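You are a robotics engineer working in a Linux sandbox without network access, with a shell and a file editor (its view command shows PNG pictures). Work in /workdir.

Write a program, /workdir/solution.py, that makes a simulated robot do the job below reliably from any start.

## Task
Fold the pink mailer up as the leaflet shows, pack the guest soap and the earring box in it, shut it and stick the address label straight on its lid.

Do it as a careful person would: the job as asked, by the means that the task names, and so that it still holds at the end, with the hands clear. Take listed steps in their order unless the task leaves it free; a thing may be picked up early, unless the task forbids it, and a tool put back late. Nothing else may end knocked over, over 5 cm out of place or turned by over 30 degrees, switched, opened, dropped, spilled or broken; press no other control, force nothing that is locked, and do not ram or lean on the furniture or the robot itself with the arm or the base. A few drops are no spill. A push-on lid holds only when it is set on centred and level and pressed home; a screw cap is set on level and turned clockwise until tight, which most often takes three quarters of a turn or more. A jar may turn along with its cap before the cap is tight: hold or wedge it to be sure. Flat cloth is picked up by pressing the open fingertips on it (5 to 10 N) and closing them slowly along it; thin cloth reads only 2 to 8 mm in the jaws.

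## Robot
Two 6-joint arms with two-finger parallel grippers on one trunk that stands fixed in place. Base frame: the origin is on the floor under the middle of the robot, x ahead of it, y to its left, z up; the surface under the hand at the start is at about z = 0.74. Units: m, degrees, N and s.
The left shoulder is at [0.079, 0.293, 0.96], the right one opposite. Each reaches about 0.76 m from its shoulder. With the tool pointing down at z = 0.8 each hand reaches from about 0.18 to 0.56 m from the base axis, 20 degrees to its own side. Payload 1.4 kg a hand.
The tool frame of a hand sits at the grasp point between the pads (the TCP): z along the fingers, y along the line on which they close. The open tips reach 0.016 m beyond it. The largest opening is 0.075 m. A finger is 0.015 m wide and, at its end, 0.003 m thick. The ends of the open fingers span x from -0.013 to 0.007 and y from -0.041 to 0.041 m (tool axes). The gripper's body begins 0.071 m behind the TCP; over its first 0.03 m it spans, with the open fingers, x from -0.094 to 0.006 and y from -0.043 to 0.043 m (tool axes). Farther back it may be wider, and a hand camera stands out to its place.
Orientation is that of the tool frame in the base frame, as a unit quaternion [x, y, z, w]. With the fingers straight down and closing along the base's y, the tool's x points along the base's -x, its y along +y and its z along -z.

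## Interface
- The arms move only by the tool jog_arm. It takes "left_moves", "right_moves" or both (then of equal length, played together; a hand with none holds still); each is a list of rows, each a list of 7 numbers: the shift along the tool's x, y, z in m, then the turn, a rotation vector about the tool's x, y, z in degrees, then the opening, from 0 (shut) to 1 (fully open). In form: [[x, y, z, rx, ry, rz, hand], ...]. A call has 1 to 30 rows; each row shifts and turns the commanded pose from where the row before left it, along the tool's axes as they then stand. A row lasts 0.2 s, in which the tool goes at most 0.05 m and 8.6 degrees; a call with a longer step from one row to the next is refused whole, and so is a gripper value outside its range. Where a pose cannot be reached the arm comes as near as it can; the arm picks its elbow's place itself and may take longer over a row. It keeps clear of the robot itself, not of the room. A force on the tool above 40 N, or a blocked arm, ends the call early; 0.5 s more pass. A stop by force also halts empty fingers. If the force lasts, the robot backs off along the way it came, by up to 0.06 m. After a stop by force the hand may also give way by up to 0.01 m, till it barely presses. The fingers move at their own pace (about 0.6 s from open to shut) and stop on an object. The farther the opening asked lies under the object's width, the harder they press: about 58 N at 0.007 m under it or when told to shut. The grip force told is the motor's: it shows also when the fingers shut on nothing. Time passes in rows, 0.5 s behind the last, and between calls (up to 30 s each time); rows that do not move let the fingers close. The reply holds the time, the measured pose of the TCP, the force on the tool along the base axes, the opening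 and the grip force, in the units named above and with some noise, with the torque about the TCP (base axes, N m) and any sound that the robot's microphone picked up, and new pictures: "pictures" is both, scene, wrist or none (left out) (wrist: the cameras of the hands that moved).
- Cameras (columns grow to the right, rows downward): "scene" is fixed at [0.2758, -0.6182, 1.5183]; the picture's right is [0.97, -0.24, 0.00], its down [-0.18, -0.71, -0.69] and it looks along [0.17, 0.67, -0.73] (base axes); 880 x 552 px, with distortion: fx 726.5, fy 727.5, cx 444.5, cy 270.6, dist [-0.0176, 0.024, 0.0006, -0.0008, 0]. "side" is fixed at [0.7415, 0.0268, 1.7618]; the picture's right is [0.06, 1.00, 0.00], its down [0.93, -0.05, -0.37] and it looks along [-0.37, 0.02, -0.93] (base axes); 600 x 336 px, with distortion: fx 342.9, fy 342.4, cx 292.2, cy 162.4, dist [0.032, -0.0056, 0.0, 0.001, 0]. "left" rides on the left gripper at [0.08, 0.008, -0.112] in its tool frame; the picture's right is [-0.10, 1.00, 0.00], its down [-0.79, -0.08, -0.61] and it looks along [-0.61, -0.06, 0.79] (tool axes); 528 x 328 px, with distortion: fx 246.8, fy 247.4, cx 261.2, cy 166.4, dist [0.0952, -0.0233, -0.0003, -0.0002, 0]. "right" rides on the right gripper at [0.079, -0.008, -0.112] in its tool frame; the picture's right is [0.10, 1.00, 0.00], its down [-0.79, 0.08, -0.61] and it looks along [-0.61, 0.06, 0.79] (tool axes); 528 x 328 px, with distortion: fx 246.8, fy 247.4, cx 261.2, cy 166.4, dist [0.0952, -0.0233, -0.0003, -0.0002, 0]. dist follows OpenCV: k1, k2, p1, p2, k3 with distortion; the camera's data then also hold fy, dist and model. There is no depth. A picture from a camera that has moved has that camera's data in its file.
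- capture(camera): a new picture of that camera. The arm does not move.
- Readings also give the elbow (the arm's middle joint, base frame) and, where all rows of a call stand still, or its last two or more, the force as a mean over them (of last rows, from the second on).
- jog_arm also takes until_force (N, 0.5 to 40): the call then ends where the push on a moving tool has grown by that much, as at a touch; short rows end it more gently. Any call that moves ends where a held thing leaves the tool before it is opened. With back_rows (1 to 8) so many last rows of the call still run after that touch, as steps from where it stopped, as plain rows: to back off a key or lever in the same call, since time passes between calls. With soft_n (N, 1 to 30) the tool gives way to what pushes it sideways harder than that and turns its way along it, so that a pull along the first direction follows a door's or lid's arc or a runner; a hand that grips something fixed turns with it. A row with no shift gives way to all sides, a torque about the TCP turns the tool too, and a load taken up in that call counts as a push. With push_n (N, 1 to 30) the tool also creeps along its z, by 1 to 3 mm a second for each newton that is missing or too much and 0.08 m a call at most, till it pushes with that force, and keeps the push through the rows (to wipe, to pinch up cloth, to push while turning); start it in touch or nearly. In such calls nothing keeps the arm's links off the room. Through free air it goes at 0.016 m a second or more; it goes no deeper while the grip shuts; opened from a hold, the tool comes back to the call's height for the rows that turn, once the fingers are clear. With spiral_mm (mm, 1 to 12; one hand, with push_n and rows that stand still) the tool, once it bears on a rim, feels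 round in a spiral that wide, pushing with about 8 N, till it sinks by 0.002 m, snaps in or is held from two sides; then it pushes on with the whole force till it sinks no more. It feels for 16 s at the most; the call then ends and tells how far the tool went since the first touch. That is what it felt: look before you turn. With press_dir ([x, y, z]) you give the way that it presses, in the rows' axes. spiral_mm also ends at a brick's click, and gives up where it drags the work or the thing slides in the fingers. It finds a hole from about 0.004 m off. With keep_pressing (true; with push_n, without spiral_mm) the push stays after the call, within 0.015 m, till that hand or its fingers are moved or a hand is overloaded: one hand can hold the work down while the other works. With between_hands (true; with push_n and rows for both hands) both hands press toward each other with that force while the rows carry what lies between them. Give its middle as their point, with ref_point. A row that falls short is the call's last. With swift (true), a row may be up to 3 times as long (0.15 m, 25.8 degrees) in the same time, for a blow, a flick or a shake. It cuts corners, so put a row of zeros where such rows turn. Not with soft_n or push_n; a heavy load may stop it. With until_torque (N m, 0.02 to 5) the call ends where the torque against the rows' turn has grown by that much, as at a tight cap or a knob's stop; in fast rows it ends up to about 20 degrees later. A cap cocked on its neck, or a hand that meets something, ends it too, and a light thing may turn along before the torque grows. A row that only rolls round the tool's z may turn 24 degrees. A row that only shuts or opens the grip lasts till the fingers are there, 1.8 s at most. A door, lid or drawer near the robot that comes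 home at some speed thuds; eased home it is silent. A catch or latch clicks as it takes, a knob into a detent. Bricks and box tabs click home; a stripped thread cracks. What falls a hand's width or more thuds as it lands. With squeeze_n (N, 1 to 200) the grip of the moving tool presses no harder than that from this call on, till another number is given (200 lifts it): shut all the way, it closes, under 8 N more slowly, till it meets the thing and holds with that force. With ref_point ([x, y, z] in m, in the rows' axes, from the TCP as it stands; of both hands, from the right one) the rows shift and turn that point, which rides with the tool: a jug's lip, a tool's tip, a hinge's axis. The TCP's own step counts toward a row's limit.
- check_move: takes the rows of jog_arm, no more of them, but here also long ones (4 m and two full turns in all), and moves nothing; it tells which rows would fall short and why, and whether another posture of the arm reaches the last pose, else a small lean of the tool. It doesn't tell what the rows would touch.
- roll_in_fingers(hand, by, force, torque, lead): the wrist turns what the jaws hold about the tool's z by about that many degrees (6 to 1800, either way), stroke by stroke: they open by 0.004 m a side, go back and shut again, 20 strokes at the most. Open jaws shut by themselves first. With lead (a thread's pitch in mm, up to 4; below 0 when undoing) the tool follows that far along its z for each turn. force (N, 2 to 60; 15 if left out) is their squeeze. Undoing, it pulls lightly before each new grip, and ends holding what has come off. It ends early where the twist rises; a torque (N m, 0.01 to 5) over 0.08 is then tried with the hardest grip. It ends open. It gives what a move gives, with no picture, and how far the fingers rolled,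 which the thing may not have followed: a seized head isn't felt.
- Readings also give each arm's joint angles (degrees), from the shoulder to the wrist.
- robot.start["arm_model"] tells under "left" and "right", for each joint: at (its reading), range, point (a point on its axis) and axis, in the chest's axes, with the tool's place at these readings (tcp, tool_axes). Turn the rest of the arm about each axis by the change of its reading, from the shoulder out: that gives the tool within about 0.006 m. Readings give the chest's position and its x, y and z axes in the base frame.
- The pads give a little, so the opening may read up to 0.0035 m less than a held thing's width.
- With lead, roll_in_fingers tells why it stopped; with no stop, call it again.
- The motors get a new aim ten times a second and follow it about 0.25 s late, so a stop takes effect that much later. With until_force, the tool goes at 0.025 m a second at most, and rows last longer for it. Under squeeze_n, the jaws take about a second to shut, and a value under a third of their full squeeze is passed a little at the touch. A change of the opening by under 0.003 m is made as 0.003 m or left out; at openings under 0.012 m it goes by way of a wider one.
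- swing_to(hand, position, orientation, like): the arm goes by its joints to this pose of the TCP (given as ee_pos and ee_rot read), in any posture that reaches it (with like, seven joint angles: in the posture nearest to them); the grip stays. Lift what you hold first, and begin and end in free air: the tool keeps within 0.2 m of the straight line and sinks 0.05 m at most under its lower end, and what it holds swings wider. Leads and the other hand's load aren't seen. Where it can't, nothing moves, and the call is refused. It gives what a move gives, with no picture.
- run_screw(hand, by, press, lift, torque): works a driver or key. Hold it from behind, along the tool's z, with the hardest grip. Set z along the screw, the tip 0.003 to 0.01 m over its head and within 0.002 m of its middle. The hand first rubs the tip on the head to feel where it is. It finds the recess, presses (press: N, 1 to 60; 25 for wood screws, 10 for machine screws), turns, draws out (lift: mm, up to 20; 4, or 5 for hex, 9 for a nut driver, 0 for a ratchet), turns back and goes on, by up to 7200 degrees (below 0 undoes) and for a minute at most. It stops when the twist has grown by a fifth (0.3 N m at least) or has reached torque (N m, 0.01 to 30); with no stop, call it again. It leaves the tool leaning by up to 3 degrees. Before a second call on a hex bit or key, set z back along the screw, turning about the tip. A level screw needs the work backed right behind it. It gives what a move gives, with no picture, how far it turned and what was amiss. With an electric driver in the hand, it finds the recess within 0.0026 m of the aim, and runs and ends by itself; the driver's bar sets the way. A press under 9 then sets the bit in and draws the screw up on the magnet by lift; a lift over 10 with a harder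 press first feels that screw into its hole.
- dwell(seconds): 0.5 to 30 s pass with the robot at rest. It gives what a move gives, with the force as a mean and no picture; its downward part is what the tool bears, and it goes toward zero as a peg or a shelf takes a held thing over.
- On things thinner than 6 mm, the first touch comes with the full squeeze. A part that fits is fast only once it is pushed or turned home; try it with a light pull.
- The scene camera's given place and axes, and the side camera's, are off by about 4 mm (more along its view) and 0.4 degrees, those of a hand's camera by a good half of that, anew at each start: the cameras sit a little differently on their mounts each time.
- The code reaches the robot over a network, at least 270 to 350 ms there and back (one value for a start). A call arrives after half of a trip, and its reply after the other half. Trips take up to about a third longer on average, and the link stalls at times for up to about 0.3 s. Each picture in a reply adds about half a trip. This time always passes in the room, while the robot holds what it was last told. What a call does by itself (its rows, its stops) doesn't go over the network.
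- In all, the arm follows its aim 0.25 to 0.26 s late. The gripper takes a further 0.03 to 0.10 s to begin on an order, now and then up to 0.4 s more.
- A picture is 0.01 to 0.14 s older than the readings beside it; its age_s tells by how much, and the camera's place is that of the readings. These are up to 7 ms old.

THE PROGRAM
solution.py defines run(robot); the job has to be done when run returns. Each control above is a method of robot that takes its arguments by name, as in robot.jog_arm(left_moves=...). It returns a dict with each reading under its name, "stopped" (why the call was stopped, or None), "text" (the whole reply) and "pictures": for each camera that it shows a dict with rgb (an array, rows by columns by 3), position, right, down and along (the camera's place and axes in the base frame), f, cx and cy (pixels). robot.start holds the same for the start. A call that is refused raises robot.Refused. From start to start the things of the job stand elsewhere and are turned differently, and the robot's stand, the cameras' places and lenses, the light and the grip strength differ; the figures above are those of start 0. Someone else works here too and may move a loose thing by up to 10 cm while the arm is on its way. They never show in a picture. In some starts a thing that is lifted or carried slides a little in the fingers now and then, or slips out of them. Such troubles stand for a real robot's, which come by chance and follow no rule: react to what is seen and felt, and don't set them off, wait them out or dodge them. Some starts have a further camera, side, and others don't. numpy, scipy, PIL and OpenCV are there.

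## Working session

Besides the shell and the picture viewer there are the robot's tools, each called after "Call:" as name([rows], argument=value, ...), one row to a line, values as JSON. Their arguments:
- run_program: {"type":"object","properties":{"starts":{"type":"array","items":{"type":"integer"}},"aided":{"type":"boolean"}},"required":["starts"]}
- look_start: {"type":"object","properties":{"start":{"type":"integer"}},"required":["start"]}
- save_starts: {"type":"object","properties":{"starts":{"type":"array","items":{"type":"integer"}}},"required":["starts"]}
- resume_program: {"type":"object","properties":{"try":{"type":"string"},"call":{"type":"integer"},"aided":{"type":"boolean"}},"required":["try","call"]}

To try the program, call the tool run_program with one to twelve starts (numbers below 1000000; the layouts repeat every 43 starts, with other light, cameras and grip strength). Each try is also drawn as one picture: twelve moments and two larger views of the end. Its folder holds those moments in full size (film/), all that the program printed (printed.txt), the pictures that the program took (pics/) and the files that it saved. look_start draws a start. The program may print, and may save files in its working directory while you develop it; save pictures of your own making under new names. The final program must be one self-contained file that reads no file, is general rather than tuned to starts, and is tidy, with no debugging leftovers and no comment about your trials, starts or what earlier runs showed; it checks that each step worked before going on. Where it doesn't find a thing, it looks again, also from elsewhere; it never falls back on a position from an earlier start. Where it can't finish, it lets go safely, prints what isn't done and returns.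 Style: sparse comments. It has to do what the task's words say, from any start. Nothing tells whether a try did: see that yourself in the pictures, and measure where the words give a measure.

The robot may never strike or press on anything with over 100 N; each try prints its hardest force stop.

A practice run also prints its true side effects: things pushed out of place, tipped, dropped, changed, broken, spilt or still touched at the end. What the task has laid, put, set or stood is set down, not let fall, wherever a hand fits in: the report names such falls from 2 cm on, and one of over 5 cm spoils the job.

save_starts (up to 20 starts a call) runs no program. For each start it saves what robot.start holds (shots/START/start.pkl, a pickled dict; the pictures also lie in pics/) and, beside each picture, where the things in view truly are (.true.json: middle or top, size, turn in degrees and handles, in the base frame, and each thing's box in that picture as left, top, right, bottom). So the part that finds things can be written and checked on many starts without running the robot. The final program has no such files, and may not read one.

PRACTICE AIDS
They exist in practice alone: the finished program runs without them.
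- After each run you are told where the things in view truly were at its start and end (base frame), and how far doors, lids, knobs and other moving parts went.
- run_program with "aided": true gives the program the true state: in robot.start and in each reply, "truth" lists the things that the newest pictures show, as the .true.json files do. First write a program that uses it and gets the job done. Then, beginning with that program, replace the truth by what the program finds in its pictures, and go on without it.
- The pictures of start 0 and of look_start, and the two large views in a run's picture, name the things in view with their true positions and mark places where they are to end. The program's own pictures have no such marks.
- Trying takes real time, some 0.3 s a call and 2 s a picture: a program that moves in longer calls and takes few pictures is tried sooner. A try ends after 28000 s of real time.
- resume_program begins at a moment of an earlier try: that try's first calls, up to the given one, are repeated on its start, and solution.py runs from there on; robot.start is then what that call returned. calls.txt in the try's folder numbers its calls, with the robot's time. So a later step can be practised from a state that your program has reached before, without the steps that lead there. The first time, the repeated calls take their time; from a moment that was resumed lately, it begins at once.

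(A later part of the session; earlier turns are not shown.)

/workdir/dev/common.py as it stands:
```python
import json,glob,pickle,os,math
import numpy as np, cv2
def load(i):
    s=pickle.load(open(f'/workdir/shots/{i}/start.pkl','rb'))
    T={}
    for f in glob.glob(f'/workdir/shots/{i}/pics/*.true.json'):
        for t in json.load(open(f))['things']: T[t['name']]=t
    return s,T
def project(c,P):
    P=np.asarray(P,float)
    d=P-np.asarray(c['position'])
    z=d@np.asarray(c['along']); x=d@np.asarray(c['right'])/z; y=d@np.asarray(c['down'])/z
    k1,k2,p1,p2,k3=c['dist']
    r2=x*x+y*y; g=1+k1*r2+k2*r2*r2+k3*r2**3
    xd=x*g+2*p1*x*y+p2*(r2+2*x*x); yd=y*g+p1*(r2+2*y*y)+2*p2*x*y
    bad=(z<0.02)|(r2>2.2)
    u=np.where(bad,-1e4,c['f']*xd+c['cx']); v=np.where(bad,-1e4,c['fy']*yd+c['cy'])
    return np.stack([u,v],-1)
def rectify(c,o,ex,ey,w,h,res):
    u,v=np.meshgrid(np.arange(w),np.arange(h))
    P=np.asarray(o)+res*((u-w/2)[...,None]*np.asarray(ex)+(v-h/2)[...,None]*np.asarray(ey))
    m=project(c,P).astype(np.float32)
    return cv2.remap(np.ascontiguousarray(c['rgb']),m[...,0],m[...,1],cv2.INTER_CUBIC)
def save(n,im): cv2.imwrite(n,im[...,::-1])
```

```bash
cd /workdir; cat dev/first.py; cat dev/harness.py
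```

```text
"dev top level: dry runs, and hybrid runs in which vision is logged against the truth"
import job,warnings; warnings.simplefilter("ignore")
from job import *
from harness import *
fake=lambda j:isinstance(j.robot.rb,Fake)
TRUE={'label':'address label'}
def true_state(t,A):
    c=1000*np.array(t['centre']); A=dict(A)
    rock=t['tilt'] if t['tilt']>2 and c[2]>743.5 else 0; A['base']=rock
    if 'back' in A: A['back']-=rock
    return flat_pose(c[0],c[1],t['yaw'])@pose((0,-51.5*(1-cos(rock)),0)),A
class Dev:
    bias=np.eye(4); HELP=True
    def note(j,e):
        j.robot.say('TROUBLE',str(e)[:110],[f'{x.name}:{x.lineno}' for x in traceback.extract_tb(e.__traceback__)][1:5]); return e
    def truth(j,n):
        n=TRUE.get(n,n); t=j.robot.O.get(n) or common.load(startno()%43)[1][n]
        return j.bias@flat_pose(1000*t['centre'][0],1000*t['centre'][1],t['yaw'])@pose(R=rot(Z*90*(n=='guest soap')))
    def calibrate(j):
        ok=super().calibrate()
        if fake(j): return True
        t=j.robot.fresh.get('pink mailer')
        if t: j.bias=j.M@inv(true_state(t,{})[0]); j.robot.say('   calibrated',ok,'bias',offset(inv(true_state(t,{})[0])@j.M)[[0,1,2,5]],*[j.arms[h].error for h in HANDS])
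        return ok
    def locate(j,*unsure,free=False):
        if fake(j): j.loose|=set(unsure); return
        before=dict(j.angles); t0=time.process_time(); err=None
        try: super().locate(*unsure,free=free)
        except Trouble as e: err=e
        p=j.robot; t=p.fresh.get('pink mailer'); out=f"   see{'F' if free else ''} {j.share:.2f} {time.process_time()-t0:.1f}s"
        A=truth_of({'truth':p.fresh.values()})[1]
        if t:
            M,A=true_state(t,A); M=j.bias@M; d=offset(inv(M)@j.M)[[0,1,5]]; out+=f' {np.round(d).astype(int)}'
            if j.HELP and (np.hypot(*d[:2])>9 or abs(d[2])>5): j.M=M; out+=' HELPED'; err=None
        else: A.pop('back',0)
        for n,a in A.items():
            e=j.angles[n]-a
            if abs(e)>(4 if n in('back','lid','front') else 8):
                out+=f" {short(n) if n!='base' else 'R'}:{j.angles[n]:.0f}/{a:.0f}"
                if j.HELP and abs(e)>20 and (n in unsure or free and n in j.loose) and n!='base' and 'top' not in n and 'inner' not in n: j.angles[n]=a; out+='HELPED'
        p.say(out); p.sights.append(dict(n=p.n,before=before,unsure=unsure,free=free,M=j.M,angles=dict(j.angles)))
        if err: raise err
    def seek(j,name,views,guess=None):
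        if fake(j): return j.truth(name)
        return super().seek(name,views,guess)
    def inside(j,name):
        d=(inv(j.M)@(j.things[name] if fake(j) else j.truth(name)))[:2,3]; true=tuple(d) if (abs(d)<(70,36)).all() else None
        if fake(j): return true
        r=super().inside(name)
        if j.HELP and (bool(r)!=bool(true) or r and np.linalg.norm(d-r)>9): j.robot.say('   inside HELPED',r,true); j.things[name]=turned_like(j.truth(name),j.M,name); return true
        return r
    def label_fit(j):
        if fake(j): return (0,0,0)
        r=super().label_fit(); j.robot.say('   label fit',r and np.array(r),'true',offset(inv(j.M@LABEL_PLACE)@turned_like(j.truth('label'),j.M,'label'))[[0,1,5]]); return r
def spy(j):
    old=job.find_block
    def find(views,kind,size,base,centre,half,*a):
        if fake(j): return 0.9,(j.feeder if kind=='label' else j.things[kind])
        s,P=old(views,kind,size,base,centre,half,*a); T=j.truth(kind)
        j.robot.say(f'   find {kind.split()[-1]} {s:.2f}',np.round(offset(inv(T)@turned_like(P,T,kind))[[0,1,5]]).astype(int)); return s,P
    job.find_block=find
def faked(cls):
    "in dry runs the ops are taken to work"
    cls.sight=lambda *a,**k:True; cls.balance=lambda *a:0; cls.look=lambda j,h:View(j.robot.start['pictures']['scene'])
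    cls.check_hold=lambda *a:0; cls.chase=lambda *a:0
    Stroke.rebase=lambda s,t=0:s; Stroke.stay=lambda s:0; Stroke.touched=lambda s,h:0; Stroke.reached=lambda s:s.p
    def wide(n,w):
        old=getattr(cls,n)
        def g(j,*a):
            j.width=lambda h:w(*a)
            try: return old(j,*a)
            finally: j.__dict__.pop('width',None)
        g.__name__=n; setattr(cls,n,g)
    wide('put',lambda n,*a:SIZES[n][0]); wide('fold_wing',lambda *a:6); wide('shut_lid',lambda *a:30)
    op=cls.pin_wall
    def pw(j,h):
        Stroke.reached=lambda s:s.p+5*Z
        try: return op(j,h)
        finally: Stroke.reached=lambda s:s.p
    cls.pin_wall=pw
    oh=cls.haul
    def haul(j,g,*S):
        keep=[(s.p,s.R) for s in S]; oh(j,g,*S)
        for s,k in zip(S,keep): s.p,s.R=k
    cls.haul=haul
    ol=cls.lock_side
    def lock(j,st,*a): ol(j,st,*a); j.locked.add(st.hand)
    cls.lock_side=lock
    of=cls.fold_front
    def ff(j,h): of(j,h); j.angles.update(base=15,back=0)
    ff.__name__='fold_front'; cls.fold_front=ff
STAGES=['prepare','arrange','make_creases','make_walls','fill','shut','label']
def script(j,frm=0,to=7):
    if fake(j) and not hasattr(type(j),'isfaked'): faked(type(j)); type(j).isfaked=1
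    spy(j)
    for n in STAGES[frm:to]:
        j.robot.force=n in getattr(j,'FORCE',())
        try: getattr(j,n)()
        except Trouble as e:
            j.note(e); j.robot.say('## FAILED',n)
            if not (n=='shut' and j.lid_angle()>72): return j.clear()
        j.robot.say('##','labelled' if n=='label' else n,f"{j.reply['clock']:.0f}s",j.M[:2,3],round(yaw_of(j.M)),*([j.edge,j.leaflet[:2,3]] if n=='prepare' else [j.work[:2,3]] if n=='arrange' else []))
"dev only: logging proxy, offline stand-in, clearance model"
import sys,os,time,pickle,glob,traceback; sys.path.insert(0,'/workdir/dev')
from core import *
import common
np.set_printoptions(suppress=True,precision=1,linewidth=220)
AB={'front wall':'front','back wall':'back','lid':'lid','tuck flap':'tuck'}
for h in HANDS:
    for a,b in (('front ear','front ear'),('back ear','back ear'),('lid wing','wing'),('outer wall','wall'),('wall top','top'),('inner wall','inner')): AB[f'{h} {a}']=f'{h} {b}'
short=lambda n:(''.join(w[0] for w in n.split()).upper()+('g' if 'wing' in n else '')) if ' ' in n else n[0].upper()
def startno():
    m=re.search(r'start(\d+)',os.getcwd()); return int(m.group(1)) if m else 20
def truth_of(r):
    A={};M=None;O={}
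    for t in r.get('truth') or []:
        n=t['name']
        if n=='pink mailer': M=t
        elif n.startswith('pink mailer ') and 'now' in t: A[AB.get(n[12:],n[12:])]=t['now']
        else: O[n]=t
    return M,A,O
def capsules(arm,q,gap):
    T,P,ax=arm.chain(q); C=[]; g=gap/2
    t=lambda *p:at(T,p)
    for s in (1,-1):
        C+=[('tip',t(-1,s*(g+2),12),t(-8,s*(g+4),-12),4),('finger',t(-8,s*(g+5),-15),t(-15,s*(g+10),-62),13),('finger',t(-18,s*(g+4),-15),t(-62,s*(g+8),-66),10)]
        C+=[('body',t(-16,s*24,-93),t(-72,s*24,-93),24)]
    C+=[('cam',t(80,0,-112),t(88,0,-124),20),('stalk',t(0,0,-125),t(80,0,-122),8),('motor',t(-43,0,-115),P[5],33),('j5',P[5],P[4],36),('j4',P[4],P[3],38),('fore',P[3],P[2],36),('upper',P[2],P[1],40)]
    return C
def segd(a,b,c,d):
    s=np.linspace(0,1,12)[:,None]; P=a+(b-a)*s; e=d-c; u=np.clip((P-c)@e/(e@e+1e-9),0,1); return np.linalg.norm(P-c-u[:,None]*e,axis=1).min()
def clearance(arms,q,gap):
    L,R=[capsules(arms[h],q[h],gap[h]) for h in HANDS]
    A,B=[np.array([[c[1],c[2]] for c in C]) for C in (L,R)]; ra,rb=[np.array([c[3] for c in C]) for C in (L,R)]
    P=A[:,None,:1]+(A[:,None,1:]-A[:,None,:1])*np.linspace(0,1,12)[:,None]; c=B[None,:,:1]; e=B[None,:,1:]-c
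    u=np.clip(((P-c)*e).sum(-1,keepdims=True)/((e*e).sum(-1,keepdims=True)+1e-9),0,1); D=np.linalg.norm(P-c-u*e,axis=-1).min(-1)-ra[:,None]-rb
    lk=np.array([c[0] in('j4','j5','fore','motor') for c in L]); D=D-10*(lk[:,None]&lk)
    i,k=np.unravel_index(D.argmin(),D.shape); best=(round(D[i,k]),L[i][0],R[k][0])
    for h in HANDS: best=min(best,(round(arms[h].room(q[h]))+25,h,'BASE'))
    return best
def room_gap(arms,q,gap,j):
    best=(999,'','')
    if getattr(j,'feeder',None) is None or any(f.name=='take_label' for f in traceback.extract_stack()): return best
    for h in HANDS:
        for n,a,b,r in capsules(arms[h],q[h],gap[h]):
            if h=='left' and n in('upper','fore'): continue
            P=a+(b-a)*np.linspace(0,1,8)[:,None]; Fp=at(inv(j.feeder),P); L=at(inv(j.leaflet),P)
            d=np.linalg.norm(np.maximum(abs(Fp-(0,41,0))-(60,68,75),0),axis=1).min()-r
            best=min(best,(round(d)+12,h+n,'FEEDER'))
            d=np.linalg.norm(np.maximum(np.c_[abs(L[:,0])-200,(0.35*L[:,2]-L[:,1])/1.06,L[:,2]-290],0),axis=1).min()-r
            best=min(best,(round(d)+12,h+n,'LEAF'))
    return best
class Proxy:
    def __init__(s,robot,n0=0):
        s.rb=robot; s.start=robot.start; s.Refused=robot.Refused; s.n=n0; s.log=[]; s.f=open('log.txt','w'); s.job=None; s.t0=time.time(); s.M=None; s.A={}; s.O=truth_of(robot.start)[2]; s.seen={}; s.last=robot.start; s.states={}; s.fresh={}; s.force=False; s.sights=[]
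        s.log.append(dict(robot.start,n=n0,tag='start',M=None))
    def say(s,*a): print(*a,file=s.f,flush=True)
    def __getattr__(s,name):
        def call(**k):
            s.snap()
            strip=s.force and name=='jog_arm' and k.get('pictures')=='none'
            if strip: k['pictures']='wrist'
            r=getattr(s.rb,name)(**k); s.n+=1
            if name!='capture': s.fresh={}
            s.fresh.update({t['name']:t for t in r.get('truth') or []})
            s.note(name,r,k); r=dict(r); r['pictures']={} if strip else dict(r.get('pictures') or {}); return r
        return call
    def snap(s):
        j=s.job
        if j is not None:
            try: s.states[s.n]=pickle.dumps({k:v for k,v in j.__dict__.items() if k not in('robot','reply')})
            except Exception as e: pass
    def note(s,name,r,k):
        st=[f for f in traceback.extract_stack() if not f.filename.endswith('harness.py') and f.name not in('play','move','<module>','run','<lambda>','view','_run_code','_run_module_code','run_path','_run_module_as_main')]
        tag=f'{st[-1].name}:{st[-1].lineno}' if st else ''
        if 'left_ee_pos' in r: s.last=r
        M,A,O=truth_of(r); s.A.update(A); j=s.job; out=[f"{s.n} {s.last['clock']:.0f}s {tag}"]; Mj=getattr(j,'M',None)
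        if j is not None and Mj is not None and name!='capture':
            keep=j.reply; j.reply=s.last
            for h in HANDS:
                if h+'_moves' in k or name!='jog_arm':
                    out.append(f"{h[0]}{at(inv(Mj)@j.tool(h),TIP)} F{np.round(Mj[:3,:3].T@np.array(s.last[h+'_contact_force'])).astype(int)} w{j.width(h):.1f}")
            j.reply=keep
        if M is not None and Mj is not None:
            d=inv(Mj)@flat_pose(1000*M['centre'][0],1000*M['centre'][1],M['yaw']); out.append(f"M({d[0,3]:.0f},{d[1,3]:.0f},{yaw_of(d):.0f}"+(f",t{M['tilt']})" if M['tilt'] else ')'))
        s.O.update(O)
        for n,t in O.items():
            if n in('guest soap','earring box','address label','label feeder') and Mj is not None:
                d=inv(Mj)@getattr(j,'bias',np.eye(4))@pose(1000*np.array(t['centre']),rot(Z*t['yaw'])); w=f"{n.split()[-1]}({d[0,3]:.0f},{d[1,3]:.0f},{d[2,3]:.0f},{yaw_of(d):.0f},t{t['tilt']})"
                key=(tuple(np.round(t['centre'],3)),round(t['yaw']),t['tilt'])
                if s.seen.setdefault(n,key)!=key: out.append(w); s.seen[n]=key
        out.append(' '.join(f"{short(n)}={v:.0f}" for n,v in sorted(A.items())))
        if r.get('stopped'): out.append('STOP '+r['stopped'][11:75])
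        for key,v in r.items():
            if 'reach' in key or 'heard' in key or 'sound' in key or 'hits' in key or 'microphone' in key: out.append(f'!! {key[:22]}: {str(v)[:150]}')
        s.say(*out); s.log.append(dict({**s.last,'pictures':{}},**r,n=s.n,tag=tag,M=Mj,wall=time.time()-s.t0,kw=k,A=dict(s.A)))
    def close(s):
        s.snap(); s.say('wall',round(time.time()-s.t0)); pickle.dump(s.log,open('log.pkl','wb')); pickle.dump(s.states,open('states.pkl','wb')); pickle.dump(s.sights,open('sights.pkl','wb'))
def runjob(robot,cls,script,resume=None):
    p=Proxy(robot,resume[1] if resume else 0)
    if resume:
        j=cls.__new__(cls); j.__dict__.update(pickle.loads(pickle.load(open(f'/workdir/runs/{resume[0]}/states.pkl','rb'))[resume[1]])); j.robot=p; j.reply=robot.start
        if 'left_ee_pos' not in j.reply: j.reply=p.last=[e for e in pickle.load(open(f'/workdir/runs/{resume[0]}/log.pkl','rb')) if e['n']==resume[1]][0]
    else: j=cls(p)
    p.job=j
    if isinstance(robot,Fake): robot.proxy=p
    try: script(j)
    except Exception:
        p.say(traceback.format_exc()[-900:])
        if isinstance(robot,Fake): traceback.print_exc()
    p.close()
class Fake:
    "arms follow the rows exactly; reports reach and arm-arm clearance"
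    class Refused(Exception): pass
    worst=(999,); warn=24
    def __init__(s,start,resume=None):
        st,T=common.load(start%43); s.start=dict(st); s.pics=st['pictures']; rig=Rig(s); s.arms=rig.arms; s.T=dict(rig.aim); s.n=0
        if resume:
            s.start=dict([e for e in pickle.load(open(f'/workdir/runs/{resume[0]}/log.pkl','rb')) if e['n']==resume[1]][0]); s.n=resume[1]
            S=pickle.loads(pickle.load(open(f'/workdir/runs/{resume[0]}/states.pkl','rb'))[resume[1]]); s.T=dict(S['aim']); s.arms=S['arms']
        s.r={k:v for k,v in s.start.items() if k.startswith(HANDS) and 'reach' not in k}; s.r.update(clock=0,pictures={},stopped=None); s.trace=[]
    def jog_arm(s,**k):
        r=dict(s.r); s.n+=1; n=max(len(k.get(h+'_moves',[])) for h in HANDS); q={h:np.array(r[h+'_joint angles'])[Arm.JOINTS] for h in HANDS}; worst=(999,); assert 0<n<=30
        for i in range(n):
            for h in HANDS:
                if h+'_moves' not in k: continue
                row=np.array(k[h+'_moves'][i]); assert np.linalg.norm(row[:3])<=0.05 and (np.linalg.norm(row[3:6])<=8.6),row
                s.T[h]=s.T[h]@nudge(row[:6]*[1000,1000,1000,1,1,1]); r[h+'_width']=row[6]*0.075
                try: q[h]=s.arms[h].joints_for(s.T[h],q[h],-0.3) if not s.arms[h].error.any() else s.arms[h].solve(s.T[h],q[h])
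                except Unreachable: print('SHORT',s.n,i,h,q[h])
            gap={h:r[h+'_width']*1000 for h in HANDS}; worst=min(worst,clearance(s.arms,q,gap)+(i,),room_gap(s.arms,q,gap,getattr(getattr(s,'proxy',None),'job',None))+(i,)); s.trace.append((s.n,dict(q),gap))
        s.worst=min(s.worst,worst)
        if worst[0]<s.warn: print("call",getattr(getattr(s,"proxy",None),"n",s.n-1)+1,'clearance',worst)
        for h in HANDS: r[h+'_joint angles']=np.insert(q[h],2,0); r[h+'_ee_pos']=s.T[h][:3,3]/1000; r[h+'_ee_rot']=Rotation.from_matrix(s.T[h][:3,:3]).as_quat()
        r['clock']+=0.2*n+0.9; s.r=r; return r
    def capture(s,camera): return {'pictures':{camera:s.pics.get(camera,s.pics['scene'])}}
    def dwell(s,seconds): return s.r
    def swing_to(s,**k): return s.r
```

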